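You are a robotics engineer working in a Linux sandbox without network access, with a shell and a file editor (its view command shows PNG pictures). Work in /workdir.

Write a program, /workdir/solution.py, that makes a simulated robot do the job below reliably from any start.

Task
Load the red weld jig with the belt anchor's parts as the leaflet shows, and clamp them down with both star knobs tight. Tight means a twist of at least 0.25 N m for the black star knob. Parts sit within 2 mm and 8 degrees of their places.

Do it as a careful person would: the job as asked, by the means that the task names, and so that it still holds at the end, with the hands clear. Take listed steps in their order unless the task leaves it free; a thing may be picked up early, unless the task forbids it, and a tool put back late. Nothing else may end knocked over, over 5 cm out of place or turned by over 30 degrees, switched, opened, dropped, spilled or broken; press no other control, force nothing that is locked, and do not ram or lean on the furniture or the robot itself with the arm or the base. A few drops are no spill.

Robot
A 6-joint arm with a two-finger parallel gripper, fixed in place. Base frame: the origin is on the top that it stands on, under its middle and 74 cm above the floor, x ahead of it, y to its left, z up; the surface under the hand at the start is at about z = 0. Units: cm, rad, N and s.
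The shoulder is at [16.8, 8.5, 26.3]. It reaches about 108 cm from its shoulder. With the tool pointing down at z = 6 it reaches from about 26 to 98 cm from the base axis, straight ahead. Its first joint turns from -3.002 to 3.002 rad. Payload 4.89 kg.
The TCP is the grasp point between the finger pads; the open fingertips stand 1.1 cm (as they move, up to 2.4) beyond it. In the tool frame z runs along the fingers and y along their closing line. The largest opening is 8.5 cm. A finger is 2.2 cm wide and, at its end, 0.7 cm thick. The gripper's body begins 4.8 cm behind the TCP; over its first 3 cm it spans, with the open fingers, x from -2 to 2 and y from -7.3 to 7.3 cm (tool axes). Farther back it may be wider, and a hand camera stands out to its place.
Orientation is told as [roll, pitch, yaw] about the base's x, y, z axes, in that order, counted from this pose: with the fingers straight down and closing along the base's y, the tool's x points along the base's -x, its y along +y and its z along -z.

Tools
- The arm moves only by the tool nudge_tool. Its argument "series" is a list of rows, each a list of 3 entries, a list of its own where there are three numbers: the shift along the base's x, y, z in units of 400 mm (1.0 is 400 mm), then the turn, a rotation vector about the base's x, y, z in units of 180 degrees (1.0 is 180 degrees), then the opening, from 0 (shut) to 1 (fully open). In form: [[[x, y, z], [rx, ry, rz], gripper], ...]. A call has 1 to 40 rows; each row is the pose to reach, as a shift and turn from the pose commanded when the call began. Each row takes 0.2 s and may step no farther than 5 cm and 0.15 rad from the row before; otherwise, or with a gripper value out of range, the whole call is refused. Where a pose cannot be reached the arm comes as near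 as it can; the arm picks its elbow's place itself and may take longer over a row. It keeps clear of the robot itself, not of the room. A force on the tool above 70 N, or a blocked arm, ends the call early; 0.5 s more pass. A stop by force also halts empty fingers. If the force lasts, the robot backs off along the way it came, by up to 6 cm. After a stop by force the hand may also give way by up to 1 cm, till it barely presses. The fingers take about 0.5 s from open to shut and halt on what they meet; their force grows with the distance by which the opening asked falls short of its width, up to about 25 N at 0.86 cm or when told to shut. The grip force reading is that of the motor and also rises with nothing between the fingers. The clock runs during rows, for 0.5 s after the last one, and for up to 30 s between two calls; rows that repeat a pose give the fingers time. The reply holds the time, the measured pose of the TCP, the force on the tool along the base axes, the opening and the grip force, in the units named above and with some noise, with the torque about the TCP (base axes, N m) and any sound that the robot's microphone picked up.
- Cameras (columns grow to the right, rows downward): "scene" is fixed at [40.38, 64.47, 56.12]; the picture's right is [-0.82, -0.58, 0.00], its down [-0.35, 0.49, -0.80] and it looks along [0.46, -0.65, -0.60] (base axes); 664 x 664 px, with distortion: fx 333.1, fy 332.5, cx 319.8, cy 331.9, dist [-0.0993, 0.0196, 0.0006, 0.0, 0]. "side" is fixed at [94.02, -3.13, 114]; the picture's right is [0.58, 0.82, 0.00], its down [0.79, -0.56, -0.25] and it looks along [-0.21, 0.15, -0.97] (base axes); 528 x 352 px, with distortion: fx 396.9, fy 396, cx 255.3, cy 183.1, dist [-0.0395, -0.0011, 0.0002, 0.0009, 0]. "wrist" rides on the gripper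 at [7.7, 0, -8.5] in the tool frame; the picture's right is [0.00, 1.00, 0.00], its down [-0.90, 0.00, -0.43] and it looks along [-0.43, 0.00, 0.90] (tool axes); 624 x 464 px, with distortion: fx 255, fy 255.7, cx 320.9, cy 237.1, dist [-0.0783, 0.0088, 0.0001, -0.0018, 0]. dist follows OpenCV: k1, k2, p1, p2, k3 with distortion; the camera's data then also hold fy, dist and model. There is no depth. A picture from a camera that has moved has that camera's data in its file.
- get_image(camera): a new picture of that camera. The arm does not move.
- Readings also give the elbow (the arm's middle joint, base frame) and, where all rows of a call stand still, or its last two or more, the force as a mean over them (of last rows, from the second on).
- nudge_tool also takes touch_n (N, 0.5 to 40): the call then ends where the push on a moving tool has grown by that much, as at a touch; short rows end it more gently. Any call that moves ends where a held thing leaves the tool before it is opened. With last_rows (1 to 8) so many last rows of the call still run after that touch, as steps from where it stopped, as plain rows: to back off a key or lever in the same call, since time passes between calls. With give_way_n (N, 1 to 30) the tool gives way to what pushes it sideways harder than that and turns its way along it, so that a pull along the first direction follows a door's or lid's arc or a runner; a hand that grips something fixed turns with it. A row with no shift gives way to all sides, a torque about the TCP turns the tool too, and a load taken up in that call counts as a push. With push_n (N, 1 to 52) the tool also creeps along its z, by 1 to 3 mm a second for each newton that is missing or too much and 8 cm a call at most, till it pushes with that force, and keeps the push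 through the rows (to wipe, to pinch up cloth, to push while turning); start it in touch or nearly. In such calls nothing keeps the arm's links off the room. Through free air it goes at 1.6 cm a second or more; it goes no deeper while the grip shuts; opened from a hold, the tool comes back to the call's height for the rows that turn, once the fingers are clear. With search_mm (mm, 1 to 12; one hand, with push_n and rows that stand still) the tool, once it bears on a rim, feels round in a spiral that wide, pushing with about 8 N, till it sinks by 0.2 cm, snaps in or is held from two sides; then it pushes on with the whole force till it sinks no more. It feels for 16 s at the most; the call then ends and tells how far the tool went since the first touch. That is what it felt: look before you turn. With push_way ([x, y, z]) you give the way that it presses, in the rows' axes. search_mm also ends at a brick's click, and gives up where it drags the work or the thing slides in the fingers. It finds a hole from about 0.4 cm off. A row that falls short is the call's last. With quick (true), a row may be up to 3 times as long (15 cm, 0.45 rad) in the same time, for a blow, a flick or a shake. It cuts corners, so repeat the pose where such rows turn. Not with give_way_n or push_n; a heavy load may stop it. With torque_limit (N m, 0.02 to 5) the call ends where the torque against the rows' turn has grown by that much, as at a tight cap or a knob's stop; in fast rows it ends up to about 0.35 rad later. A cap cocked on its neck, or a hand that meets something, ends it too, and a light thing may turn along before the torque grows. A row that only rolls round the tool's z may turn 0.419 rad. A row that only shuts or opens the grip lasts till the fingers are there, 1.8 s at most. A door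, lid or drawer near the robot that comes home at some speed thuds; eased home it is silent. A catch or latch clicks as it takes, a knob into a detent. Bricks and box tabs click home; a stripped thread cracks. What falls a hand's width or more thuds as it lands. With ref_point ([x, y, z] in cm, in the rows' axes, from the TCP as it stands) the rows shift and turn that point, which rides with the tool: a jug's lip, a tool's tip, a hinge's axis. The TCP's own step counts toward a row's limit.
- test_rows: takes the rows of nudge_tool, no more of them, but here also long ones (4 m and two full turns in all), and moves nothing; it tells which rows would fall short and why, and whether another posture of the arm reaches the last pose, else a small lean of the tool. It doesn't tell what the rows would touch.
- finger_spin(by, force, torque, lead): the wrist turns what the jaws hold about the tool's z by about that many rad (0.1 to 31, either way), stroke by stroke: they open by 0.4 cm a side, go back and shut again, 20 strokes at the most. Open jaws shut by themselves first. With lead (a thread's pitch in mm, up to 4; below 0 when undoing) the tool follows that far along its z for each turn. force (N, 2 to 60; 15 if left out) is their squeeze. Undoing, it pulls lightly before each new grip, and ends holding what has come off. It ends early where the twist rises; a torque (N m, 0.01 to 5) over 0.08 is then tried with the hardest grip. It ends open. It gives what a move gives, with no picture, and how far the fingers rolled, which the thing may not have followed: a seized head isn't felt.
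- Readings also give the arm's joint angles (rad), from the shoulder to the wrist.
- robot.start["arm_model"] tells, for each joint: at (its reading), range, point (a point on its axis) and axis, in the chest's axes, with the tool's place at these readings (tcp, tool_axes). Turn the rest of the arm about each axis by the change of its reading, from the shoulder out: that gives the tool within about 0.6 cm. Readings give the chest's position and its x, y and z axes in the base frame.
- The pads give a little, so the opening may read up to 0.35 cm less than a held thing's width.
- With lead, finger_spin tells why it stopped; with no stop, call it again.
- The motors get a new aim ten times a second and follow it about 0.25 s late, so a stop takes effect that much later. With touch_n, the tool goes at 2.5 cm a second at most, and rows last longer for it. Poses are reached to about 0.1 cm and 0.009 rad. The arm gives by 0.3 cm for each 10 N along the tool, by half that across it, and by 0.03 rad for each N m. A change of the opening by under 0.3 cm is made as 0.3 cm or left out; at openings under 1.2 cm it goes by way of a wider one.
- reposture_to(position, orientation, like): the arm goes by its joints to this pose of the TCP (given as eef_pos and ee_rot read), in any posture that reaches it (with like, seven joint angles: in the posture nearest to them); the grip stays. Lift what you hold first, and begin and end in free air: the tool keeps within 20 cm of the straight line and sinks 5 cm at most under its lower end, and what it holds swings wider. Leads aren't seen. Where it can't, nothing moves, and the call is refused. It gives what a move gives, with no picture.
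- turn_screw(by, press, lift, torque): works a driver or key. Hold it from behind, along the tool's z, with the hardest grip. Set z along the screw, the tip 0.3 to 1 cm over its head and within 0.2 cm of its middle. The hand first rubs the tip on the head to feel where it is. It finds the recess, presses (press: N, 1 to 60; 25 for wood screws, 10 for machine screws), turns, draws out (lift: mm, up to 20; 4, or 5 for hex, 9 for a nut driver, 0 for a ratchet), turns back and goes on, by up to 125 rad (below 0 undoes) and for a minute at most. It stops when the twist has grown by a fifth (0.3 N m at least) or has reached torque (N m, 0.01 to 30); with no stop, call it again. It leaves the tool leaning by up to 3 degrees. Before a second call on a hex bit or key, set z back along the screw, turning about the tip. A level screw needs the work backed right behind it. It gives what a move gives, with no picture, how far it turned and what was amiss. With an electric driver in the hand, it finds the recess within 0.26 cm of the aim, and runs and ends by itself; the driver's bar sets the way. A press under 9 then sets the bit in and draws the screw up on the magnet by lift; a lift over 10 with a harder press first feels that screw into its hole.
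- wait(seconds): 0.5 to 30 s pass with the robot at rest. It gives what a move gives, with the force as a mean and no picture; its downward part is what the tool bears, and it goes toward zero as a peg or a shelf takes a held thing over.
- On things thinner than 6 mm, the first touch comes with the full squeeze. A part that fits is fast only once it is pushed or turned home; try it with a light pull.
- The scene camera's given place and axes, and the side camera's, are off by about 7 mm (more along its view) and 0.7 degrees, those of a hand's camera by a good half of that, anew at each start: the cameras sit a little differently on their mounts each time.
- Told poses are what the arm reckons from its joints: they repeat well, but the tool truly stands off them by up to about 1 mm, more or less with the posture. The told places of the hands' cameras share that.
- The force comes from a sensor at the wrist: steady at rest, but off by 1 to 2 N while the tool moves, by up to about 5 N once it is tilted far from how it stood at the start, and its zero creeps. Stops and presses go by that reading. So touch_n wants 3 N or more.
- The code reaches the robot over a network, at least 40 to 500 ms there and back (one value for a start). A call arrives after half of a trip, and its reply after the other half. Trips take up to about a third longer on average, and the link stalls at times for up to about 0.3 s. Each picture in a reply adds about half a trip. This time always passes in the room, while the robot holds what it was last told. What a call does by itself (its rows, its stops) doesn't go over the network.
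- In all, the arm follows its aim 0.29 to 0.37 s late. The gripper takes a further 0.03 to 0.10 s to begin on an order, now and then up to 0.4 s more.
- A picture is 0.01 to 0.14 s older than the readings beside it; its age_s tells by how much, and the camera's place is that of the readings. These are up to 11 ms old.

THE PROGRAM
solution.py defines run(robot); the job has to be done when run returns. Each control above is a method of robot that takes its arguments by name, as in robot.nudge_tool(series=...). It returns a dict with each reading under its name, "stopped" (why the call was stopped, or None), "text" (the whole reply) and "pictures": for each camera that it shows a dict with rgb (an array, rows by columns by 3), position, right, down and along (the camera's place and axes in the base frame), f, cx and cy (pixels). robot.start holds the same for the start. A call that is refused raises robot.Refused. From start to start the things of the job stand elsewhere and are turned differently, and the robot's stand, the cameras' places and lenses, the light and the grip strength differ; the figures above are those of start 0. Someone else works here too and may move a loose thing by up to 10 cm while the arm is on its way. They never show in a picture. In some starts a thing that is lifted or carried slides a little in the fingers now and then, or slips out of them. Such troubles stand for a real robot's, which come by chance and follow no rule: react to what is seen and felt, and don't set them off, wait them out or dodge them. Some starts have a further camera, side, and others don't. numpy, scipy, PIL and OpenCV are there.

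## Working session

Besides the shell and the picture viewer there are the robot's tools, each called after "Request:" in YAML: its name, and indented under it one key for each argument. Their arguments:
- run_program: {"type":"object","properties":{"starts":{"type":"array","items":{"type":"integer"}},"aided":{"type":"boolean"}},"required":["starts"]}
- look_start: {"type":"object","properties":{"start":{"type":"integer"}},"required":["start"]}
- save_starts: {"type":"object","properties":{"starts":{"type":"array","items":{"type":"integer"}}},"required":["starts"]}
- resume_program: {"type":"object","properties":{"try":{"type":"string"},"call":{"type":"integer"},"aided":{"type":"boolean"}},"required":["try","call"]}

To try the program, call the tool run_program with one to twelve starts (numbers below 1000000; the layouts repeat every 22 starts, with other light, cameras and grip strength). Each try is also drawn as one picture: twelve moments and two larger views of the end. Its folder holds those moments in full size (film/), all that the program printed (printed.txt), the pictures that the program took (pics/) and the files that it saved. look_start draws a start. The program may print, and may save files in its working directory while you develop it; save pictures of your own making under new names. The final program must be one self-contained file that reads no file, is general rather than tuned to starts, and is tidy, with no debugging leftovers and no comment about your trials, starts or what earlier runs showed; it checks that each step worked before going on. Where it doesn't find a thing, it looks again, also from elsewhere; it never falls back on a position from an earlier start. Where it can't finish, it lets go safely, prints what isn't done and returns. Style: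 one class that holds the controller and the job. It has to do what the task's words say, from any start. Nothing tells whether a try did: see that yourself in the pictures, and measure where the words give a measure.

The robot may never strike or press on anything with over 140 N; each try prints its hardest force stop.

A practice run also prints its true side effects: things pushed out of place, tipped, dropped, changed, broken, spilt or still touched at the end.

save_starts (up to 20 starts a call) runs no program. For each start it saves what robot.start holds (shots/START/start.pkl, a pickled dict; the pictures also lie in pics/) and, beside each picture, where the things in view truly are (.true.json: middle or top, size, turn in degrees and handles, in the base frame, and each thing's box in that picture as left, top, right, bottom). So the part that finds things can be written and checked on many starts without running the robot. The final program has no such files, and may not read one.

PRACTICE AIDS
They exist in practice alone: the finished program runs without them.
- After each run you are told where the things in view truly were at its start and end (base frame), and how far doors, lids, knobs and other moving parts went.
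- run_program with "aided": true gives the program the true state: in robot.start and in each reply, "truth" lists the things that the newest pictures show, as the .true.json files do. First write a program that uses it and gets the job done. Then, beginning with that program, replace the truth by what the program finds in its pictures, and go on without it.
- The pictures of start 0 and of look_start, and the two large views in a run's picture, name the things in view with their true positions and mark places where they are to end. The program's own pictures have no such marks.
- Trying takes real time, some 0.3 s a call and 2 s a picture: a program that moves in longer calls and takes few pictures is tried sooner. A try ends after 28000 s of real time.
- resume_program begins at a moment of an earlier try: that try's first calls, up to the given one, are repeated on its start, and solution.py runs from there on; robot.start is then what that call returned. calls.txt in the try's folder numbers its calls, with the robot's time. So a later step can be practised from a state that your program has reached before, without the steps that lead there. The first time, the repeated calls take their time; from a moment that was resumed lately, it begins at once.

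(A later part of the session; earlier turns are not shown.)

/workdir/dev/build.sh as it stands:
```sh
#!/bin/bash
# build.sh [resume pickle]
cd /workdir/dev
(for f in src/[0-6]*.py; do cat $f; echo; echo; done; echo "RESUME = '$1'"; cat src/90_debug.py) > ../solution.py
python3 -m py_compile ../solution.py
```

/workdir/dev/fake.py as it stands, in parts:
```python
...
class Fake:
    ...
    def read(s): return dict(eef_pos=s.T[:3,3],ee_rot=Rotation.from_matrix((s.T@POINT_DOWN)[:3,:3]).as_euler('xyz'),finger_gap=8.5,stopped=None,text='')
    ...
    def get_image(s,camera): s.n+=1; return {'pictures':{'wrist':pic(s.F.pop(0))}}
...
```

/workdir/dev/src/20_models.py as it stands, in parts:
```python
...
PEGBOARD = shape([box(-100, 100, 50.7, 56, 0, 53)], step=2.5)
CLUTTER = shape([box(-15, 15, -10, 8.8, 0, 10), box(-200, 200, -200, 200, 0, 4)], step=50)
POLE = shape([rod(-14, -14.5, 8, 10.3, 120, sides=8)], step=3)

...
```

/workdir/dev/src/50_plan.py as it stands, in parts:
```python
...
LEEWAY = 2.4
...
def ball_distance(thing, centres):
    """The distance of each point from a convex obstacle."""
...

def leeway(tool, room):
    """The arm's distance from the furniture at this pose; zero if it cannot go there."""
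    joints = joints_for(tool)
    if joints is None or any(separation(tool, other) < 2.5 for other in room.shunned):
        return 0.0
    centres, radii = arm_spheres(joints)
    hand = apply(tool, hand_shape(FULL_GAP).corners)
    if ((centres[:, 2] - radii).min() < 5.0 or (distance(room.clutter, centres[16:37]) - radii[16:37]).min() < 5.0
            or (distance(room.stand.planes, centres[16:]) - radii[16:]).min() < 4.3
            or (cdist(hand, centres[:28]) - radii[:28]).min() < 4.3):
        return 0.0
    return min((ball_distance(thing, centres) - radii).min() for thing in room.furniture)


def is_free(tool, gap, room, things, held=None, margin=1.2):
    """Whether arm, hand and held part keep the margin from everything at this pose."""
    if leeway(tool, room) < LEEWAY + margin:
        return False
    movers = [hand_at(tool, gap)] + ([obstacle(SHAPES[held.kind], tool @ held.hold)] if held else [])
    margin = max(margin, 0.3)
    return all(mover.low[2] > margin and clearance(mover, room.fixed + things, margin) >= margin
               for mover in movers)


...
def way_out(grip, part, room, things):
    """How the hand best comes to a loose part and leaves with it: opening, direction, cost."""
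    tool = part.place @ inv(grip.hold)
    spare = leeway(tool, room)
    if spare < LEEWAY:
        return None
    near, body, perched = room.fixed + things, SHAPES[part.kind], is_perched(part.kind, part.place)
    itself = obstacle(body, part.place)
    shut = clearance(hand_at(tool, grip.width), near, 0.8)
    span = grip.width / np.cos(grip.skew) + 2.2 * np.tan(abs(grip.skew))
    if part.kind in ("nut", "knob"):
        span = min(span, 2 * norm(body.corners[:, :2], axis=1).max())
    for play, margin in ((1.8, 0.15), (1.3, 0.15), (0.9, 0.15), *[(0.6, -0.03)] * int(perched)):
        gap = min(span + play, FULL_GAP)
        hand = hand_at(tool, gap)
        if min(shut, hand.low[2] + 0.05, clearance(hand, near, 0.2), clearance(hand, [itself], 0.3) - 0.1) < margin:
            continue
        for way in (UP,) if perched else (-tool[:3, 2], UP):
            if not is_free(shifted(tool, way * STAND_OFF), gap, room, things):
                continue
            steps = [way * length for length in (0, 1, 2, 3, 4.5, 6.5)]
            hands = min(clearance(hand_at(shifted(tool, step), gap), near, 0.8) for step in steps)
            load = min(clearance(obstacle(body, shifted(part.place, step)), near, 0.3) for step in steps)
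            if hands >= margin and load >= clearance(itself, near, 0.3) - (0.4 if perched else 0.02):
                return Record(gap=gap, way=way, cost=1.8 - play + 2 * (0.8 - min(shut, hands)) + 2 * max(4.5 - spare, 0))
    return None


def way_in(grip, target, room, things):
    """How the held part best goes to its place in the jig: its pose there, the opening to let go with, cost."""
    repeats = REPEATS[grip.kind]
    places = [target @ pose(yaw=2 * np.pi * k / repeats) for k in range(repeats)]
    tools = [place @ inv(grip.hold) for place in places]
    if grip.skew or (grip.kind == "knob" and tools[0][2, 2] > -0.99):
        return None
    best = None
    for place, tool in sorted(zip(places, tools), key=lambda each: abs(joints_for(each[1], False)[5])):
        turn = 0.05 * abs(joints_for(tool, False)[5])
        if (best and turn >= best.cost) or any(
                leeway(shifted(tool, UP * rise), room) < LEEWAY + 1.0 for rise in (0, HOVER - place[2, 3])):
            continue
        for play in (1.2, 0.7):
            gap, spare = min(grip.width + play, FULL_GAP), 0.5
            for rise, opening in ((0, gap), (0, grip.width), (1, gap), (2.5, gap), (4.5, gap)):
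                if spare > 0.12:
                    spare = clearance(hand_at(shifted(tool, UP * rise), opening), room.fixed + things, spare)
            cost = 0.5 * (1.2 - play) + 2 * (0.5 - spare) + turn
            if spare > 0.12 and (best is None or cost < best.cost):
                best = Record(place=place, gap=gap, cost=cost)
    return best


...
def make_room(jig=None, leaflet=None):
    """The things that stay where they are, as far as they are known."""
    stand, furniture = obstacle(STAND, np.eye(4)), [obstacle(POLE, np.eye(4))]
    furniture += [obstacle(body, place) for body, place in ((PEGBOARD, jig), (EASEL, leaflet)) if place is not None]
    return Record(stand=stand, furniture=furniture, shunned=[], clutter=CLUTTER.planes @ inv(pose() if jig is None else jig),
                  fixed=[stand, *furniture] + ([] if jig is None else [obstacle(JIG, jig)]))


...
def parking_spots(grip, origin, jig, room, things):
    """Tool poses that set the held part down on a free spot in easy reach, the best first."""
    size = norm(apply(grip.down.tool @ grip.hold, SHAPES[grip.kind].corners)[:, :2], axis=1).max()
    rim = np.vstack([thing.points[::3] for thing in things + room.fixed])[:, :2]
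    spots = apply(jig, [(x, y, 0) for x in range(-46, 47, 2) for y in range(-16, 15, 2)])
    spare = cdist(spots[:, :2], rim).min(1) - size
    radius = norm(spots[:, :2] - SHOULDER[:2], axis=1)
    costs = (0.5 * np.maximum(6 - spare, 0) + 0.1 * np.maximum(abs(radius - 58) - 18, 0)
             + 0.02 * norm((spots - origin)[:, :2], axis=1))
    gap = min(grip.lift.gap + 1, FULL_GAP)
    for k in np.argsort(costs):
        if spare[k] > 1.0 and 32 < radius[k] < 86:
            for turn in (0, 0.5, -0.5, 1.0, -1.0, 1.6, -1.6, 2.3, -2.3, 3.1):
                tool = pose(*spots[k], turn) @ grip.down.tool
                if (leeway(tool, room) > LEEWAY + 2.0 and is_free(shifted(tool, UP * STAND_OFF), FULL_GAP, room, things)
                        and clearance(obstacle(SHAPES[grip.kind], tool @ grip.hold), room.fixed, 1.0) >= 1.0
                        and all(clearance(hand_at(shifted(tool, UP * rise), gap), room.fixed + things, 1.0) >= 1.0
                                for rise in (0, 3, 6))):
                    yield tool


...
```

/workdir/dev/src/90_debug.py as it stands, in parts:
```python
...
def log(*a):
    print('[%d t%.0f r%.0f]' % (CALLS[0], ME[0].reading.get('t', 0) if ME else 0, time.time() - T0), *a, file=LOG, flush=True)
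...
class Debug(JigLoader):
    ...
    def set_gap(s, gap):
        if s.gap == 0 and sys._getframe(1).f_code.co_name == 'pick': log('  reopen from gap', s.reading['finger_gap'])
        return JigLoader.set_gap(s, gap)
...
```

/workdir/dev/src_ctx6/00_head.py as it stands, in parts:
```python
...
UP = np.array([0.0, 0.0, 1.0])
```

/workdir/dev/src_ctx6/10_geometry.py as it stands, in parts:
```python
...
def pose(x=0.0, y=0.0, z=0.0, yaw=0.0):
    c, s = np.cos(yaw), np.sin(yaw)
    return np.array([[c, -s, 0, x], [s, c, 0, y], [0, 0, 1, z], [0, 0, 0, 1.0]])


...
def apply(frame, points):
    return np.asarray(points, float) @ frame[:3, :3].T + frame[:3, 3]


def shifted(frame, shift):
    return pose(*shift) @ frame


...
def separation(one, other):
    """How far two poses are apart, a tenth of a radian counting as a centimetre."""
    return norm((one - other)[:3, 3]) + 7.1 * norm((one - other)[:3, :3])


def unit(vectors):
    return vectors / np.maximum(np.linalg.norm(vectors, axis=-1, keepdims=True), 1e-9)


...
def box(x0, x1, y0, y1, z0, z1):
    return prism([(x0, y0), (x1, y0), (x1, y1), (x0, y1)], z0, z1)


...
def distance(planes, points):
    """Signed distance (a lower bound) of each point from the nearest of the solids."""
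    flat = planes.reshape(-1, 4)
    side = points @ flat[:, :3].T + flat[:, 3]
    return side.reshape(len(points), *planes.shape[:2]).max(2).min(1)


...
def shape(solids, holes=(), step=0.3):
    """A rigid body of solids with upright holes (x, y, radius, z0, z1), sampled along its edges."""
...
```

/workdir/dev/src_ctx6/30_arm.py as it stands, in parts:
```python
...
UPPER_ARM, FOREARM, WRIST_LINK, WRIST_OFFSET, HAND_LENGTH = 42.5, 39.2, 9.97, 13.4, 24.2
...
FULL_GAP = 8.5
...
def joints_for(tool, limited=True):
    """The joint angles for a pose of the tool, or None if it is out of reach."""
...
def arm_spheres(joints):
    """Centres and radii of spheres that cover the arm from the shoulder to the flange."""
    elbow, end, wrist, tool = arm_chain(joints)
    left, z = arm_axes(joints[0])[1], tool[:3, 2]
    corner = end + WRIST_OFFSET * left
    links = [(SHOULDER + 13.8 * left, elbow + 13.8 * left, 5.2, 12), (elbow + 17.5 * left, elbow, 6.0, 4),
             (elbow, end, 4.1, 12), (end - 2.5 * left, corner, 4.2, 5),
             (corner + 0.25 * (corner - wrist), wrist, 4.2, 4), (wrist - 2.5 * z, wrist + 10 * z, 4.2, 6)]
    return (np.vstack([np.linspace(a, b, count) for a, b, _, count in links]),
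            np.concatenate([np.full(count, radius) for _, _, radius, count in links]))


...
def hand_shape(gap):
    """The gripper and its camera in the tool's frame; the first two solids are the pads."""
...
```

```bash
cd /workdir/dev; python - <<'EOF'
p='src/20_models.py'; s=open(p).read()
s=s.replace('''CLUTTER = shape([box(-15, 15, -10, 8.8, 0, 10), box(-200, 200, -200, 200, 0, 4)], step=50)
''','')
open(p,'w').write(s)
p='src/30_arm.py'; s=open(p).read()
s=s.replace('''    corner = end + WRIST_OFFSET * left
''','''    corner, heel = end + WRIST_OFFSET * left, end + 1.5 * unit(end - elbow)
''')
s=s.replace('''(elbow, end, 4.1, 12), (end - 2.5 * left, corner, 4.2, 5),''','''(elbow, end, 4.1, 12), (heel, heel, 5.0, 1), (end - 2.5 * left, corner, 4.2, 5),''')
open(p,'w').write(s)
p='src/50_plan.py'; s=open(p).read()
a=s.index('def leeway('); b=s.index('def is_free(')
s=s[:a]+'''def leeway(tool, room, things=()):
    """The arm's distance from the furniture at this pose; zero if it cannot go there."""
    joints = joints_for(tool)
    if joints is None or any(separation(tool, other) < 2.5 for other in room.shunned):
        return 0.0
    centres, radii = arm_spheres(joints)
    hand = apply(tool, hand_shape(FULL_GAP).corners)
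    heights = centres[:, 2] - radii
    low = np.nonzero(heights[:38] < 12)[0]
    if (heights.min() < 3.5 or (distance(room.stand.planes, centres[16:]) - np.minimum(radii[16:], 4.2)).min() < 4.3
            or (cdist(hand, centres[:28]) - radii[:28]).min() < 4.3
            or (len(low) and any((cdist(thing.points, centres[low]) - radii[low]).min() < 2 for thing in (room.fixed[-1], *things)))):
        return 0.0
    return min((ball_distance(thing, centres) - radii).min() for thing in room.furniture)


'''+s[b:]
s=s.replace("    if leeway(tool, room) < LEEWAY + margin:","    if leeway(tool, room, things) < LEEWAY + margin:")
s=s.replace("    spare = leeway(tool, room)\n    if spare < LEEWAY:","    spare = leeway(tool, room, things)\n    if spare < LEEWAY:")
s=s.replace("leeway(shifted(tool, UP * rise), room) < LEEWAY + 1.0","leeway(shifted(tool, UP * rise), room, things) < LEEWAY + 1.0")
s=s.replace("if (leeway(tool, room) > LEEWAY + 2.0 and","if (leeway(tool, room, things) > LEEWAY + 2.0 and")
s=s.replace(", clutter=CLUTTER.planes @ inv(pose() if jig is None else jig),",",")
open(p,'w').write(s)
EOF
grep -n "leeway(" src/*.py | cut -c1-170
export OMP_NUM_THREADS=1 OPENBLAS_NUM_THREADS=1; (timeout 560 python plan2.py 0 1 2 3 4 5 6 7 8 9 10 > a.txt 2>&1 &) ; timeout 560 python plan2.py 11 12 13 14 15 16 17 18 19 20 21 > b.txt 2>&1; sleep 15; cat a.txt b.txt | cut -c1-400
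```

```text
src/50_plan.py:45:def leeway(tool, room, things=()):
src/50_plan.py:63:    if leeway(tool, room, things) < LEEWAY + margin:
src/50_plan.py:181:    spare = leeway(tool, room, things)
src/50_plan.py:217:                leeway(shifted(tool, UP * rise), room, things) < LEEWAY + 1.0 for rise in (0, HOVER - place[2, 3])):
src/50_plan.py:258:        return (free_grip(part, tool, itself, near) if leeway(tool, room) > LEEWAY else Record(merit=-np.inf)), x
src/50_plan.py:328:                if (leeway(tool, room, things) > LEEWAY + 2.0 and is_free(shifted(tool, UP * STAND_OFF), FULL_GAP, room, things)
src/50_plan.py:366:        spares = (min(leeway(tool, room) - LEEWAY, clearance(hand, [easel], 4.0)) for tool, hand in zip(tools, hands))
src/50_plan.py:383:            spare = min(leeway(place @ hold, room) for place, room in rooms)
src/90_debug.py:76:        log(' pick', part.kind, part.place[:2, 3], 'lean %.0f w %.1f skew %.1f gap %.1f cost %.1f lee %.1f' % (57.3 * np.arccos(min(1, -T[2, 2])), grip
0 29s block r81 c2.2 lean0 w6.2 PARK0.0; bracket r101 c7.0 lean38 w0.2; nut r50 c3.5 lean0 w1.9 PARK-0.6; knob r95 c3.6 lean38 w3.7 PARK0.0
1 17s 
2 17s bracket r105 c4.2 lean38 w0.2 PARK-0.4; bulkhead r98 c4.2 lean17 w0.2 PARK-0.8
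3 12s bracket r97 c4.6 lean31 w0.2 PARK-0.8; nut r105 c4.2 lean45 w1.9 PARK-0.2
4 20s bracket r92 c3.9 lean0 w0.2; doubler r104 c5.2 lean38 w5.0 PARK0.6; nut r24 c3.1 lean24 w1.9 PARK0.0; nut r90 c4.5 lean45 w1.9 PARK0.2; knob r102 c3.6 lean38 w3.7 PARK0.0
5 17s bulkhead r88 c4.1 lean17 w0.2 PARK0.8; strap r105 c4.5 lean45 w2.2 PARK-0.4; knob r98 c2.9 lean17 w3.7 PARK0.0
6 11s bracket r91 c3.5 lean17 w0.2 PARK0.4; nut r96 c3.9 lean24 w1.9; knob r27 c2.9 lean17 w3.7 PARK0.0; knob r103 c3.6 lean38 w3.7 PARK0.0
7 13s knob r97 c2.9 lean17 w3.7 PARK0.0; knob r18 c3.8 lean38 w3.7 PARK0.0
8 19s block r98 c3.6 lean17 w6.2; bulkhead r29 c3.6 lean38 w0.2 PARK0.0; nut r68 c3.2 lean0 w1.9 PARK0.2; strap r102 c3.7 lean31 w7.1
9 11s bracket r97 c3.7 lean24 w0.2 PARK0.4
10 23s block r97 c8.5 lean31 w4.4 PARK-0.6; knob r26 c2.9 lean17 w3.7 PARK0.0; knob r96 c3.4 lean31 w3.7 PARK0.0
11 14s bracket r105 c6.2 lean52 w0.2 PARK-1.0; knob r32 c2.6 lean9 w3.7 PARK0.0
12 16s block r57 c2.2 lean0 w6.2 PARK0.0; plate r100 c6.6 lean52 w0.2 PARK-1.0; knob r95 c2.6 lean9 w3.7 PARK0.0
13 12s bracket r94 c5.4 lean45 w0.2 PARK-1.0
14 12s 
15 30s nut r63 c4.0 lean0 w1.9 PARK-0.6; knob r33 c2.6 lean9 w3.7 PARK0.0
16 17s bracket r19 c5.2 lean38 w0.2 PARK-0.8; knob r33 c2.6 lean9 w3.7 PARK0.0
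17 13s block r25 c4.4 lean38 w6.2 PARK0.0; bulkhead r94 c2.9 lean9 w0.2 PARK0.2
18 12s knob r73 c2.7 lean0 w3.7 PARK-0.4
19 23s LEAFLET by [4. 9.] yaw -0.4; <the leaflet stood in the way>; knob r101 c3.1 lean24 w3.7 PARK0.0; knob r18 c3.4 lean31 w3.7 PARK0.0; LEAFLET by [-4. -9.] yaw 0.4
20 45s bulkhead r41 c4.6 lean31 w0.2 PARK0.8; LEAFLET by [4. 6.] yaw -0.2; <the leaflet stood in the way>; LEAFLET by [-4. -6.] yaw 0.2
21 9s bracket r98 c4.3 lean24 w0.2 PARK-0.8; nut r23 c4.8 lean38 w1.9 PARK-0.6
```

```bash
cd /workdir/dev; python - <<'EOF'
p='src/90_debug.py'; s=open(p).read()
s=s.replace("log('  reopen from gap', s.reading['finger_gap'])","log('  reopen from gap', s.reading['finger_gap']); s.robot.get_image(camera='wrist')")
open(p,'w').write(s)
EOF
grep -n "reopen" src/90_debug.py; ./build.sh; cp -r src src_ctx8
```

```text
83:        if s.gap == 0 and sys._getframe(1).f_code.co_name == 'pick': log('  reopen from gap', s.reading['finger_gap']); s.robot.get_image(camera='wrist')
```

Request:
run_program:
  starts: [54,63,64,44,55,56]

```text
start 54: the program ran to its end; ended at 1323 s after 431 calls; force stops 0; side effects: none; picture: runs/035_start54/film.png
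truly, at the start (base frame, cm): long channel middle [74.8, 8.2, 1.4], turned 41.0 degrees; deep doubler middle [42.6, 8.6, 2.1], turned -33.0 degrees; shallow closing plate middle [71.6, 42.0, 0.8], turned 26.0 degrees; copper backing block middle [50.9, -11.8, 0.7], turned 52.0 degrees; black bulkhead middle [59.8, -4.5, 2.0], turned 48.0 degrees; gold angle bracket middle [24.0, -8.9, 2.0], turned 176.0 degrees; crush tube middle [40.1, 2.4, 2.0], turned 132.0 degrees; square weld nut middle [53.5, -3.3, 0.5], turned -42.0 degrees; square weld nut middle [41.4, -1.7, 0.5], turned 23.0 degrees; yellow strap clamp middle [48.7, -20.0, 0.7], turned -132.0 degrees; copper backing block middle [77.9, 64.8, 0.7], turned 83.0 degrees; black bulkhead middle [85.4, 35.9, 2.0], turned -56.0 degrees; gold angle bracket middle [84.3, 47.1, 2.0], turned -111.0 degrees; crush tube middle [51.1, 27.9, 2.0], turned -74.0 degrees; square weld nut middle [76.2, 33.3, 0.5], turned -179.0 degrees; square weld nut middle [62.1, 56.1, 0.5], turned -27.0 degrees
truly, at the end (base frame, cm): long channel middle [60.4, 17.3, 4.5], turned 45.0 degrees; deep doubler middle [60.5, 17.3, 5.4], turned -135.0 degrees; shallow closing plate middle [60.4, 17.3, 8.3], turned 45.0 degrees; copper backing block middle [53.8, 10.6, 2.3], turned -135.0 degrees; black bulkhead middle [55.1, 11.9, 5.3], turned -45.0 degrees; gold angle bracket middle [61.8, 25.8, 5.0], turned -135.0 degrees; crush tube middle [58.6, 15.5, 5.6], turned -175.0 degrees; square weld nut middle [61.6, 26.1, 3.7], turned -45.0 degrees; square weld nut middle [68.3, 25.3, 3.8], turned 45.0 degrees; yellow strap clamp middle [57.6, 6.8, 6.5], turned 45.0 degrees; copper backing block middle [67.0, 24.0, 2.3], turned -136.0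 degrees; black bulkhead middle [65.8, 22.7, 5.3], turned 135.0 degrees; gold angle bracket middle [51.9, 15.9, 5.0], turned -135.0 degrees; crush tube middle [62.3, 19.2, 5.6], turned -22.0 degrees; square weld nut middle [52.5, 9.5, 3.8], turned 136.0 degrees; square weld nut middle [51.7, 16.2, 3.7], turned -45.0 degrees

start 63: the program ran to its end; ended at 1287 s after 403 calls; force stops 0; side effects: none; picture: runs/035_start63/film.png
truly, at the start (base frame, cm): long channel middle [73.4, 5.4, 1.4], turned 48.0 degrees; deep doubler middle [48.6, -14.3, 2.1], turned -111.0 degrees; shallow closing plate middle [76.3, 45.5, 0.8], turned 176.0 degrees; copper backing block middle [45.0, -1.5, 0.7], turned -38.0 degrees; black bulkhead middle [41.6, -23.0, 2.0], turned -14.0 degrees; gold angle bracket middle [31.3, -15.0, 2.0], turned -62.0 degrees; crush tube middle [59.5, -3.1, 2.0], turned 49.0 degrees; square weld nut middle [60.0, -10.8, 0.5], turned -151.0 degrees; square weld nut middle [41.2, -5.9, 0.5], turned 160.0 degrees; yellow strap clamp middle [55.8, -6.0, 0.7], turned -135.0 degrees; copper backing block middle [99.3, 32.0, 0.7], turned -159.0 degrees; black bulkhead middle [70.5, 59.9, 2.0], turned -29.0 degrees; gold angle bracket middle [85.8, 36.9, 2.0], turned -121.0 degrees; crush tube middle [69.5, 34.9, 2.0], turned 70.0 degrees; square weld nut middle [93.1, 38.3, 0.5], turned -18.0 degrees; square weld nut middle [97.9, 40.3, 0.5], turned -56.0 degrees
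truly, at the end (base frame, cm): long channel middle [60.5, 17.3, 4.5], turned 45.0 degrees; deep doubler middle [60.5, 17.3, 5.5], turned -135.0 degrees; shallow closing plate middle [60.4, 17.3, 8.4], turned 45.0 degrees; copper backing block middle [53.8, 10.7, 2.3], turned -135.0 degrees; black bulkhead middle [55.1, 11.9, 5.3], turned -45.0 degrees; gold angle bracket middle [61.8, 25.9, 5.0], turned -135.0 degrees; crush tube middle [62.3, 19.2, 5.6], turned 95.0 degrees; square weld nut middle [68.3, 25.3, 3.8], turned -135.0 degrees; square weld nut middle [52.4, 9.4, 3.8], turned 135.0 degrees; yellow strap clamp middle [70.9, 20.2, 6.5], turned 45.0 degrees; copper backing block middle [67.1, 24.0, 2.3], turned 45.0 degrees; black bulkhead middle [65.8, 22.6, 5.3], turned 135.0 degrees; gold angle bracket middle [51.9, 15.9, 5.0], turned -135.0 degrees; crush tube middle [58.6, 15.5, 5.6], turned 112.0 degrees; square weld nut middle [51.6, 16.3, 3.7], turned 135.0 degrees; square weld nut middle [61.5, 26.2, 3.7], turned -135.0 degrees

start 64: the program ran to its end; ended at 1432 s after 419 calls; force stops 0; side effects: none; picture: runs/035_start64/film.png
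truly, at the start (base frame, cm): long channel middle [75.1, 9.6, 1.4], turned 50.0 degrees; deep doubler middle [38.8, 5.1, 2.1], turned 60.0 degrees; shallow closing plate middle [68.5, 49.6, 0.8], turned 111.0 degrees; copper backing block middle [44.1, -19.8, 0.7], turned -74.0 degrees; black bulkhead middle [46.3, -9.6, 2.0], turned -18.0 degrees; gold angle bracket middle [31.5, -18.2, 2.0], turned -51.0 degrees; crush tube middle [25.0, -3.2, 2.0], turned -116.0 degrees; square weld nut middle [53.0, -3.0, 0.5], turned 122.0 degrees; square weld nut middle [33.8, -6.1, 0.5], turned 94.0 degrees; yellow strap clamp middle [45.9, 20.1, 0.7], turned 142.0 degrees; copper backing block middle [65.3, 37.8, 0.7], turned -116.0 degrees; black bulkhead middle [94.2, 38.8, 2.0], turned 74.0 degrees; gold angle bracket middle [76.4, 56.1, 2.0], turned -162.0 degrees; crush tube middle [77.8, 33.9, 2.0], turned 100.0 degrees; square weld nut middle [96.5, 49.4, 0.5], turned -164.0 degrees; square weld nut middle [103.6, 33.3, 0.5], turned -12.0 degrees
truly, at the end (base frame, cm): long channel middle [60.4, 17.4, 4.5], turned 45.0 degrees; deep doubler middle [60.5, 17.3, 5.5], turned 45.0 degrees; shallow closing plate middle [60.5, 17.3, 8.3], turned 45.0 degrees; copper backing block middle [67.0, 24.0, 2.3], turned -135.0 degrees; black bulkhead middle [55.1, 11.9, 5.3], turned -45.0 degrees; gold angle bracket middle [51.9, 16.0, 5.0], turned -135.0 degrees; crush tube middle [58.6, 15.5, 5.6], turned -112.0 degrees; square weld nut middle [52.5, 9.4, 3.8], turned 134.0 degrees; square weld nut middle [68.3, 25.2, 3.8], turned 135.0 degrees; yellow strap clamp middle [70.9, 20.1, 6.5], turned 45.0 degrees; copper backing block middle [53.8, 10.7, 2.3], turned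 45.0 degrees; black bulkhead middle [65.8, 22.7, 5.3], turned 135.0 degrees; gold angle bracket middle [61.8, 25.9, 5.0], turned -135.0 degrees; crush tube middle [62.2, 19.2, 5.6], turned 113.0 degrees; square weld nut middle [51.7, 16.1, 3.7], turned 135.0 degrees; square weld nut middle [61.5, 26.1, 3.7], turned -44.0 degrees

start 44: the program ran to its end; ended at 1241 s after 381 calls; force stops 0; side effects: none; picture: runs/035_start44/film.png
truly, at the start (base frame, cm): long channel middle [76.1, 7.5, 1.4], turned 43.0 degrees; deep doubler middle [40.1, 10.6, 2.1], turned 37.0 degrees; shallow closing plate middle [75.5, 55.5, 0.7], turned 85.0 degrees; copper backing block middle [48.4, 8.0, 0.7], turned 38.0 degrees; black bulkhead middle [47.6, -18.4, 2.0], turned -25.0 degrees; gold angle bracket middle [52.1, 0.5, 2.0], turned -57.0 degrees; crush tube middle [37.4, -7.1, 2.0], turned 176.0 degrees; square weld nut middle [25.2, 11.4, 0.4], turned -98.0 degrees; square weld nut middle [50.6, 22.1, 0.4], turned 168.0 degrees; yellow strap clamp middle [55.9, -9.4, 0.7], turned -40.0 degrees; copper backing block middle [80.6, 30.3, 0.7], turned -59.0 degrees; black bulkhead middle [94.0, 31.2, 2.0], turned -18.0 degrees; gold angle bracket middle [87.8, 58.2, 2.0], turned -150.0 degrees; crush tube middle [85.3, 23.2, 2.0], turned 111.0 degrees; square weld nut middle [88.2, 19.5, 0.4], turned 166.0 degrees; square weld nut middle [91.4, 25.4, 0.4], turned 71.0 degrees
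truly, at the end (base frame, cm): long channel middle [64.0, 20.8, 4.4], turned 45.0 degrees; deep doubler middle [64.0, 20.8, 5.4], turned 45.0 degrees; shallow closing plate middle [64.0, 20.8, 8.3], turned 45.0 degrees; copper backing block middle [57.3, 14.2, 2.3], turned -135.0 degrees; black bulkhead middle [58.7, 15.4, 5.3], turned -45.0 degrees; gold angle bracket middle [55.5, 19.5, 5.0], turned -135.0 degrees; crush tube middle [65.8, 22.7, 5.6], turned -134.0 degrees; square weld nut middle [55.2, 19.7, 3.7], turned 45.0 degrees; square weld nut middle [65.2, 29.6, 3.7], turned -135.0 degrees; yellow strap clamp middle [61.2, 10.4, 6.5], turned 45.0 degrees; copper backing block middle [70.6, 27.5, 2.3], turned 45.0 degrees; black bulkhead middle [69.4, 26.1, 5.3], turned 135.0 degrees; gold angle bracket middle [65.4, 29.3, 5.0], turned -135.0 degrees; crush tube middle [62.2, 19.0, 5.6], turned 158.0 degrees; square weld nut middle [56.1, 13.0, 3.8], turned 134.0 degrees; square weld nut middle [71.9, 28.8, 3.8], turned 135.0 degrees

start 55: the program ran to its end; ended at 1318 s after 399 calls; force stops 0; side effects: none; picture: runs/035_start55/film.png
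truly, at the start (base frame, cm): long channel middle [74.3, 9.6, 1.4], turned 48.0 degrees; deep doubler middle [30.1, 9.7, 2.1], turned 4.0 degrees; shallow closing plate middle [77.0, 40.7, 0.7], turned -28.0 degrees; copper backing block middle [49.5, -15.7, 0.7], turned -13.0 degrees; black bulkhead middle [49.4, 2.5, 2.0], turned -116.0 degrees; gold angle bracket middle [29.7, -8.0, 2.0], turned 75.0 degrees; crush tube middle [57.3, 32.2, 2.0], turned 156.0 degrees; square weld nut middle [23.2, -2.8, 0.4], turned 50.0 degrees; square weld nut middle [41.1, 16.5, 0.4], turned 23.0 degrees; yellow strap clamp middle [52.2, -6.8, 0.7], turned -104.0 degrees; copper backing block middle [90.7, 38.9, 0.7], turned 106.0 degrees; black bulkhead middle [83.2, 53.6, 2.0], turned 53.0 degrees; gold angle bracket middle [99.3, 48.5, 2.0], turned 133.0 degrees; crush tube middle [62.8, 37.6, 2.0], turned -45.0 degrees; square weld nut middle [94.6, 26.7, 0.4], turned 49.0 degrees; square weld nut middle [76.2, 55.4, 0.4], turned -19.0 degrees
truly, at the end (base frame, cm): long channel middle [64.1, 20.8, 4.4], turned 45.0 degrees; deep doubler middle [64.1, 20.8, 5.4], turned 45.0 degrees; shallow closing plate middle [64.0, 20.8, 8.3], turned -135.0 degrees; copper backing block middle [57.4, 14.2, 2.3], turned -136.0 degrees; black bulkhead middle [69.5, 26.2, 5.3], turned 135.0 degrees; gold angle bracket middle [55.5, 19.4, 5.0], turned -135.0 degrees; crush tube middle [62.2, 19.1, 5.6], turned -157.0 degrees; square weld nut middle [65.2, 29.7, 3.7], turned -136.0 degrees; square weld nut middle [56.1, 13.0, 3.8], turned 45.0 degrees; yellow strap clamp middle [61.3, 10.4, 6.5], turned 45.0 degrees; copper backing block middle [70.7, 27.5, 2.3], turned 45.0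 degrees; black bulkhead middle [58.8, 15.5, 5.3], turned -45.0 degrees; gold angle bracket middle [65.4, 29.4, 5.0], turned -135.0 degrees; crush tube middle [65.9, 22.7, 5.6], turned 7.0 degrees; square weld nut middle [55.3, 19.7, 3.7], turned -135.0 degrees; square weld nut middle [72.0, 28.9, 3.8], turned 45.0 degrees

start 56: the program ran to its end; ended at 1112 s after 357 calls; force stops 0; side effects: none; picture: runs/035_start56/film.png
truly, at the start (base frame, cm): long channel middle [72.0, 11.3, 1.4], turned 48.0 degrees; deep doubler middle [43.6, 24.4, 2.1], turned 49.0 degrees; shallow closing plate middle [76.4, 71.5, 0.7], turned -23.0 degrees; copper backing block middle [27.3, 18.1, 0.7], turned -108.0 degrees; black bulkhead middle [56.0, -1.5, 2.0], turned 43.0 degrees; gold angle bracket middle [36.3, 5.5, 2.0], turned 91.0 degrees; crush tube middle [31.7, -5.9, 2.0], turned -16.0 degrees; square weld nut middle [47.7, 1.9, 0.5], turned -144.0 degrees; square weld nut middle [60.7, -4.1, 0.5], turned -91.0 degrees; yellow strap clamp middle [40.1, -13.2, 0.7], turned 76.0 degrees; copper backing block middle [52.1, 33.1, 0.7], turned 33.0 degrees; black bulkhead middle [80.1, 44.6, 2.0], turned 31.0 degrees; gold angle bracket middle [73.0, 49.5, 2.0], turned -15.0 degrees; crush tube middle [59.5, 41.7, 2.0], turned -170.0 degrees; square weld nut middle [82.3, 54.8, 0.5], turned -139.0 degrees; square weld nut middle [88.8, 39.4, 0.5], turned -11.0 degrees
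truly, at the end (base frame, cm): long channel middle [60.5, 24.4, 4.4], turned 45.0 degrees; deep doubler middle [60.6, 24.4, 5.4], turned -135.0 degrees; shallow closing plate middle [60.6, 24.4, 8.3], turned -135.0 degrees; copper backing block middle [53.8, 17.7, 2.3], turned 45.0 degrees; black bulkhead middle [65.9, 29.7, 5.3], turned 135.0 degrees; gold angle bracket middle [61.9, 32.9, 5.0], turned -135.0 degrees; crush tube middle [62.4, 26.2, 5.6], turned 178.0 degrees; square weld nut middle [52.6, 16.4, 3.8], turned -136.0 degrees; square weld nut middle [51.8, 23.3, 3.7], turned -45.0 degrees; yellow strap clamp middle [57.7, 13.9, 6.5], turned 45.0 degrees; copper backing block middle [67.2, 31.1, 2.3], turned 45.0 degrees; black bulkhead middle [55.2, 19.0, 5.3], turned -45.0 degrees; gold angle bracket middle [52.0, 23.0, 5.0], turned -135.0 degrees; crush tube middle [58.7, 22.5, 5.6], turned -128.0 degrees; square weld nut middle [61.7, 33.1, 3.7], turned -45.0 degrees; square weld nut middle [68.4, 32.3, 3.8], turned -45.0 degrees
```

```bash
cd /workdir/dev; python sm.py '035_*' | cut -c1-220; cat ../runs/035_*/printed.txt; grep -c "rose to the torque" ../runs/035_*/log.txt; grep -h "finger_spin" ../runs/035_start54/log.txt | cut -c1-700
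```

```text
== 035_start44 [381 t1240 r1469] END
  23  | find 19 -> 19 min 0.39
  37 1 block | pick block [80.54 30.2 ] lean 0 w 6.2 skew 0.0 gap 8.0 cost 2.2 lee 4.9 park
  53 1 block | find ['block'] -> [('block', [83.7, 32.1], 0.71)]
  106 4 bracket | SETBACK Setback('the leaflet stood in the way')
  149 6 bulkhead | lower True calls 4 left 0.01 aside [0.09 0.05]
  168 8 tube | seen tube ('0.44', ([-0.01, -0.02]), (0.5))
  236 13 nut | pick nut [50.62 22. ] lean 0 w 1.9 skew -0.6 gap 4.4 cost 3.3 lee 7.8 park
  252 13 nut | find ['nut'] -> [('nut', [45.4, 5.2], 0.62)]
  327 17 knob | spin 4.381 strokes: 4 stopped: the twist at the wrist rose to the torque asked for
  330 18 knob | pick knob [89.51 45.27] lean 9 w 3.7 skew 0.0 gap 5.5 cost 2.6 lee 6.2 park
  346 18 knob | find ['knob'] -> [('knob', [73.8, 44.8], 0.64)]
  365 18 knob | spin 4.451 strokes: 4 stopped: the twist at the wrist rose to the torque asked for
  min {'seen': 0.44, 'hold': 0.57, 'seat': 0.65}
== 035_start54 [431 t1322 r1587] END
  23  | find 19 -> 19 min 0.50
  37 1 block | pick block [77.86 64.71] lean 31 w 4.4 skew -0.6 gap 8.5 cost 8.9 lee 2.5 park
  44 1 block | SLIP block in jig [42.19 19.8 5.54]
  46 1 block | SETBACK Setback('the block slipped from the fingers')
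  54 1 block | find ['block'] -> [('block', [78.4, 64.8], 0.85)]
  56 1 block | pick tube [50.94 27.85] lean 0 w 2.0 skew 0.0 gap 3.8 cost 2.0 lee 7.1 park
  72 1 block | find ['tube'] -> [('tube', [46.1, -8.3], 0.8)]
  74 1 block | pick nut [61.96 56.04] lean 9 w 1.9 skew 0.0 gap 3.7 cost 2.6 lee 5.1 park
  90 1 block | find ['nut'] -> [('nut', [81.6, 27.1], 0.7)]
  102 1 block | SETBACK Setback('the leaflet stood in the way')
  132 3 bracket | SETBACK Setback('things round the bracket have moved')
  183 6 bulkhead | SETBACK Setback('the fingers did not close on the bulkhead')
  187 6 bulkhead | find ['bulkhead', 'tube', 'nut'] -> [('tube', [46.1, -8.3], 0.79), ('nut', [53.4, -3.4], 0.7), ('bulkhead', [57.3, -9.5], 0.61)]
  341 17 knob | pick knob [94.63 36.59] lean 17 w 3.7 skew 0.0 gap 5.5 cost 2.9 lee 6.9 park
  357 17 knob | find ['knob'] -> [('knob', [68.8, 42.6], 0.73)]
  376 17 knob | spin 4.433 strokes: 4 stopped: the twist at the wrist rose to the torque asked for
  379 18 knob | pick knob [32.12 1.75] lean 17 w 3.7 skew 0.0 gap 5.5 cost 2.9 lee 16.1 park
  395 18 knob | find ['knob'] -> [('knob', [46.1, -2.6], 0.75)]
  414 18 knob | spin 4.433 strokes: 4 stopped: the twist at the wrist rose to the torque asked for
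  417 18 knob | seat knob [0.01 0.01 0.02] yaw 3.1 sup 0.80
  min {'seen': 0.51, 'hold': 0.58, 'seat': 0.71}
== 035_start55 [399 t1317 r1578] END
  23  | find 19 -> 19 min 0.45
  49 1 block | lower True calls 2 left 0.07 aside [-0.08 -0.19]
  80 4 bracket | pick bracket [99.65 48.91] lean 38 w 4.4 skew 0.0 gap 6.2 cost 6.6 lee 5.3 park
  96 4 bracket | find ['bracket'] -> [('bracket', [49.1, -17.0], 0.56)]
  131 6 bulkhead | SLIP bulkhead in jig [-22.93 -3.85 12.57]
  133 6 bulkhead | SETBACK Setback('the bulkhead slipped from the fingers')
  141 6 bulkhead | find ['bulkhead'] -> [('bulkhead', [51.3, 1.7], 0.56, 'DOWN', [-0.0, -1.0, -0.0])]
  154 6 bulkhead | lower True calls 3 left -0.07 aside [-0.08 -0.1 ]
  157 7 bulkhead | pick bulkhead [51.27 1.73] lean 58 w 0.2 skew 0.0 gap 2.0 cost 8.7 lee 16.6 park
  173 7 bulkhead | find ['bulkhead'] -> [('bulkhead', [46.1, -15.1], 0.48, 'DOWN', [1.0, -0.0, -0.0])]
  173 7 bulkhead | pick bulkhead [ 46.07 -15.1 ] lean 58 w 0.2 skew 0.0 gap 2.0 cost 6.2 lee 15.6 park
  175 7 bulkhead | seen bulkhead ('0.35', ([-0.09, 0.04]), (-0.8))
  189 7 bulkhead | find ['bulkhead'] -> [('bulkhead', [48.9, -17.3], 0.56)]
  287 13 nut | lower True calls 4 left -0.08 aside [0.03 0.23]
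  316 15 strap | lower True calls 2 left 0.10 aside [-0.09 -0.03]
  351 17 knob | lower True calls 2 left 0.66 aside [-0.1 -0.09]
  356 17 knob | spin 4.416 strokes: 4 stopped: the twist at the wrist rose to the torque asked for
  359 18 knob | pick knob [38.04 0.97] lean 9 w 3.7 skew 0.0 gap 5.5 cost 2.6 lee 14.1 park
  375 18 knob | find ['knob'] -> [('knob', [45.9, 2.5], 0.71)]
  394 18 knob | spin 4.416 strokes: 4 stopped: the twist at the wrist rose to the torque asked for
  min {'seen': 0.35, 'hold': 0.54, 'seat': 0.71}
== 035_start56 [357 t1111 r1350] END
  23  | find 19 -> 19 min 0.45
  37 1 block | pick block [52.03 33.17] lean 0 w 6.2 skew 0.0 gap 8.0 cost 2.2 lee 9.4 park
  53 1 block | find ['block'] -> [('block', [44.9, 8.9], 0.82)]
  235 14 plate | pick plate [76.33 71.58] lean 52 w 0.2 skew -1.0 gap 5.7 cost 6.6 lee 4.5 park
  251 14 plate | find ['plate'] -> [('plate', [73.1, 51.6], 0.54)]
  292 16 strap | lower True calls 3 left 0.07 aside [-0.09 -0.12]
  314 17 knob | spin 6.301 strokes: 5 stopped: the twist at the wrist rose to the torque asked for
  317 18 knob | pick knob [95.32 32.83] lean 9 w 3.7 skew 0.0 gap 5.5 cost 2.6 lee 7.9 park
  333 18 knob | find ['knob'] -> [('knob', [66.1, 50.0], 0.7)]
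  352 18 knob | spin 4.363 strokes: 4 stopped: the twist at the wrist rose to the torque asked for
  355 18 knob | seat knob [0.03 0.01 0.02] yaw 3.5 sup 0.82
  min {'seen': 0.52, 'hold': 0.56, 'seat': 0.69}
== 035_start63 [403 t1286 r1551] END
  23  | find 19 -> 19 min 0.40
  48 1 block | SETBACK Setback('the leaflet stood in the way')
  83 3 bracket | SLIP bracket in jig [32.36 -6.16 10.17]
  85 3 bracket | SETBACK Setback('the bracket slipped from the fingers')
  93 3 bracket | find ['bracket'] -> [('bracket', [85.4, 37.3], 0.58)]
  116 4 bracket | hold bracket sup 0.71 d [-0.33 0.07 0.3 ] [-0.1 -6.3 -0.1] gap 0.23
  147 6 bulkhead | hold bulkhead sup 0.64 d [-0.31 0.11 0.54] [ -0. -22.5 -0.1] gap 0.23
  157 6 bulkhead | find ['bulkhead'] -> [('bulkhead', [47.9, -15.1], 0.55)]
  185 7 bulkhead | lower True calls 3 left 0.07 aside [-0.05 -0.19]
  314 17 knob | pick knob [92.1 52.32] lean 24 w 3.7 skew 0.0 gap 5.5 cost 3.1 lee 6.2 park
  330 17 knob | find ['knob'] -> [('knob', [71.6, 40.2], 0.7)]
  349 17 knob | spin 4.451 strokes: 4 stopped: the twist at the wrist rose to the torque asked for
  352 18 knob | pick knob [23.69 -1.87] lean 31 w 3.7 skew 0.0 gap 5.5 cost 3.4 lee 11.3 park
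  368 18 knob | find ['knob'] -> [('knob', [46.4, -2.3], 0.7)]
  387 18 knob | spin 4.451 strokes: 4 stopped: the twist at the wrist rose to the torque asked for
  min {'seen': 0.48, 'hold': 0.6, 'seat': 0.66}
== 035_start64 [419 t1431 r1703] END
  23  | find 19 -> 19 min 0.50
  60 2 channel | hold channel sup 0.69 d [0.09 0.01 0.59] [-0. 0.1 0.1] gap 5.6
  109 6 bulkhead | pick bulkhead [46.23 -9.57] lean 31 w 0.2 skew 0.8 gap 4.4 cost 4.9 lee 4.4 park
  125 6 bulkhead | find ['bulkhead'] -> [('bulkhead', [44.6, -9.5], 0.53)]
  134 6 bulkhead | hold bulkhead sup 0.70 d [ 0.16 -0.03 0.52] [-0. -2. -0.1] gap 0.23
  142 6 bulkhead | lower True calls 5 left -0.11 aside [-0.04 -0.21]
  156 7 bulkhead | SETBACK Setback('the leaflet stood in the way')
  170 7 bulkhead | lower True calls 2 left 0.07 aside [ 0.05 -0.07]
  180 8 tube | SLIP tube in jig [23.89 -0.57 13.57]
  182 8 tube | SETBACK Setback('the tube slipped from the fingers')
  190 8 tube | find ['tube'] -> [('tube', [72.6, 34.1], 0.46, 'DOWN', [1.0, -0.0, -0.0])]
  204 9 tube | pick tube [72.58 34.07] lean 38 w 2.0 skew 0.0 gap 3.8 cost 6.9 lee 6.4 park
  206 9 tube | seen tube ('0.42', ([-0. , -0.05]), (-0.1))
  220 9 tube | find ['tube'] -> [('tube', [71.5, 37.3], 0.74)]
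  257 11 nut | SETBACK Setback('the fingers did not close on the nut')
  261 11 nut | find ['nut'] -> [('nut', [40.2, -8.1], 0.69)]
  282 12 nut | SLIP nut in jig [44.18 -0.63 9.72]
  284 12 nut | SETBACK Setback('the nut slipped from the fingers')
  292 12 nut | find ['nut'] -> [('nut', [93.3, 48.2], 0.61)]
  315 13 nut | hold nut sup 0.79 d [0.07 0.01 0.03] [-0. 3.9 0. ] gap 1.87
  381 17 knob | spin 4.416 strokes: 4 stopped: the twist at the wrist rose to the torque asked for
  403 18 knob | spin 4.416 strokes: 4 stopped: the twist at the wrist rose to the torque asked for
  min {'seen': 0.42, 'hold': 0.56, 'seat': 0.69}
../runs/035_start44/log.txt:2
../runs/035_start54/log.txt:2
../runs/035_start55/log.txt:2
../runs/035_start56/log.txt:2
../runs/035_start63/log.txt:2
../runs/035_start64/log.txt:2
[374 t881 r1194]   ! finger_spin eef_pos: [57.65, 6.82, 10.94] ft_force: [0.1, 0.9, -0.5] mean force: [0.33, 0.84, -0.47] ft_torque: [-0.14, 0.03, 0.01] finger_gap: 5.52 finger_force: 0.1 fingers rolled: 16.755 strokes: 6
[375 t946 r1256]   ! finger_spin eef_pos: [57.64, 6.79, 10.69] ft_force: [0.7, 1.2, -0.3] mean force: [0.49, 1.16, -0.17] ft_torque: [-0.18, 0.14, 0.02] finger_gap: 5.52 finger_force: 0.1 fingers rolled: 15.708 strokes: 6
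[376 t1010 r1298]   ! finger_spin eef_pos: [57.66, 6.81, 10.56] ft_force: [0.3, 1.0, -0.5] mean force: [0.38, 1.01, -0.34] ft_torque: [-0.15, 0.06, 0.01] finger_gap: 5.57 finger_force: 0.0 fingers rolled: 4.433 strokes: 4 stopped: the twist at the wrist rose to the torque asked for
[412 t1115 r1427]   ! finger_spin eef_pos: [70.85, 20.07, 10.96] ft_force: [0.9, 1.0, -1.2] mean force: [0.68, 1.06, -1.15] ft_torque: [-0.15, 0.15, 0.01] finger_gap: 5.57 finger_force: 0.0 fingers rolled: 16.406 strokes: 6
[413 t1177 r1487]   ! finger_spin eef_pos: [71.09, 20.13, 10.75] ft_force: [0.2, 0.4, -0.3] mean force: [-0.17, 0.51, -0.3] ft_torque: [-0.06, 0.05, 0.0] finger_gap: 5.57 finger_force: 0.1 fingers rolled: 15.708 strokes: 6
[414 t1241 r1534]   ! finger_spin eef_pos: [70.89, 20.11, 10.72] ft_force: [0.5, 0.1, -0.7] mean force: [0.45, 0.02, -0.67] ft_torque: [-0.03, 0.09, 0.0] finger_gap: 5.57 finger_force: 0.0 fingers rolled: 4.433 strokes: 4 stopped: the twist at the wrist rose to the torque asked for
```

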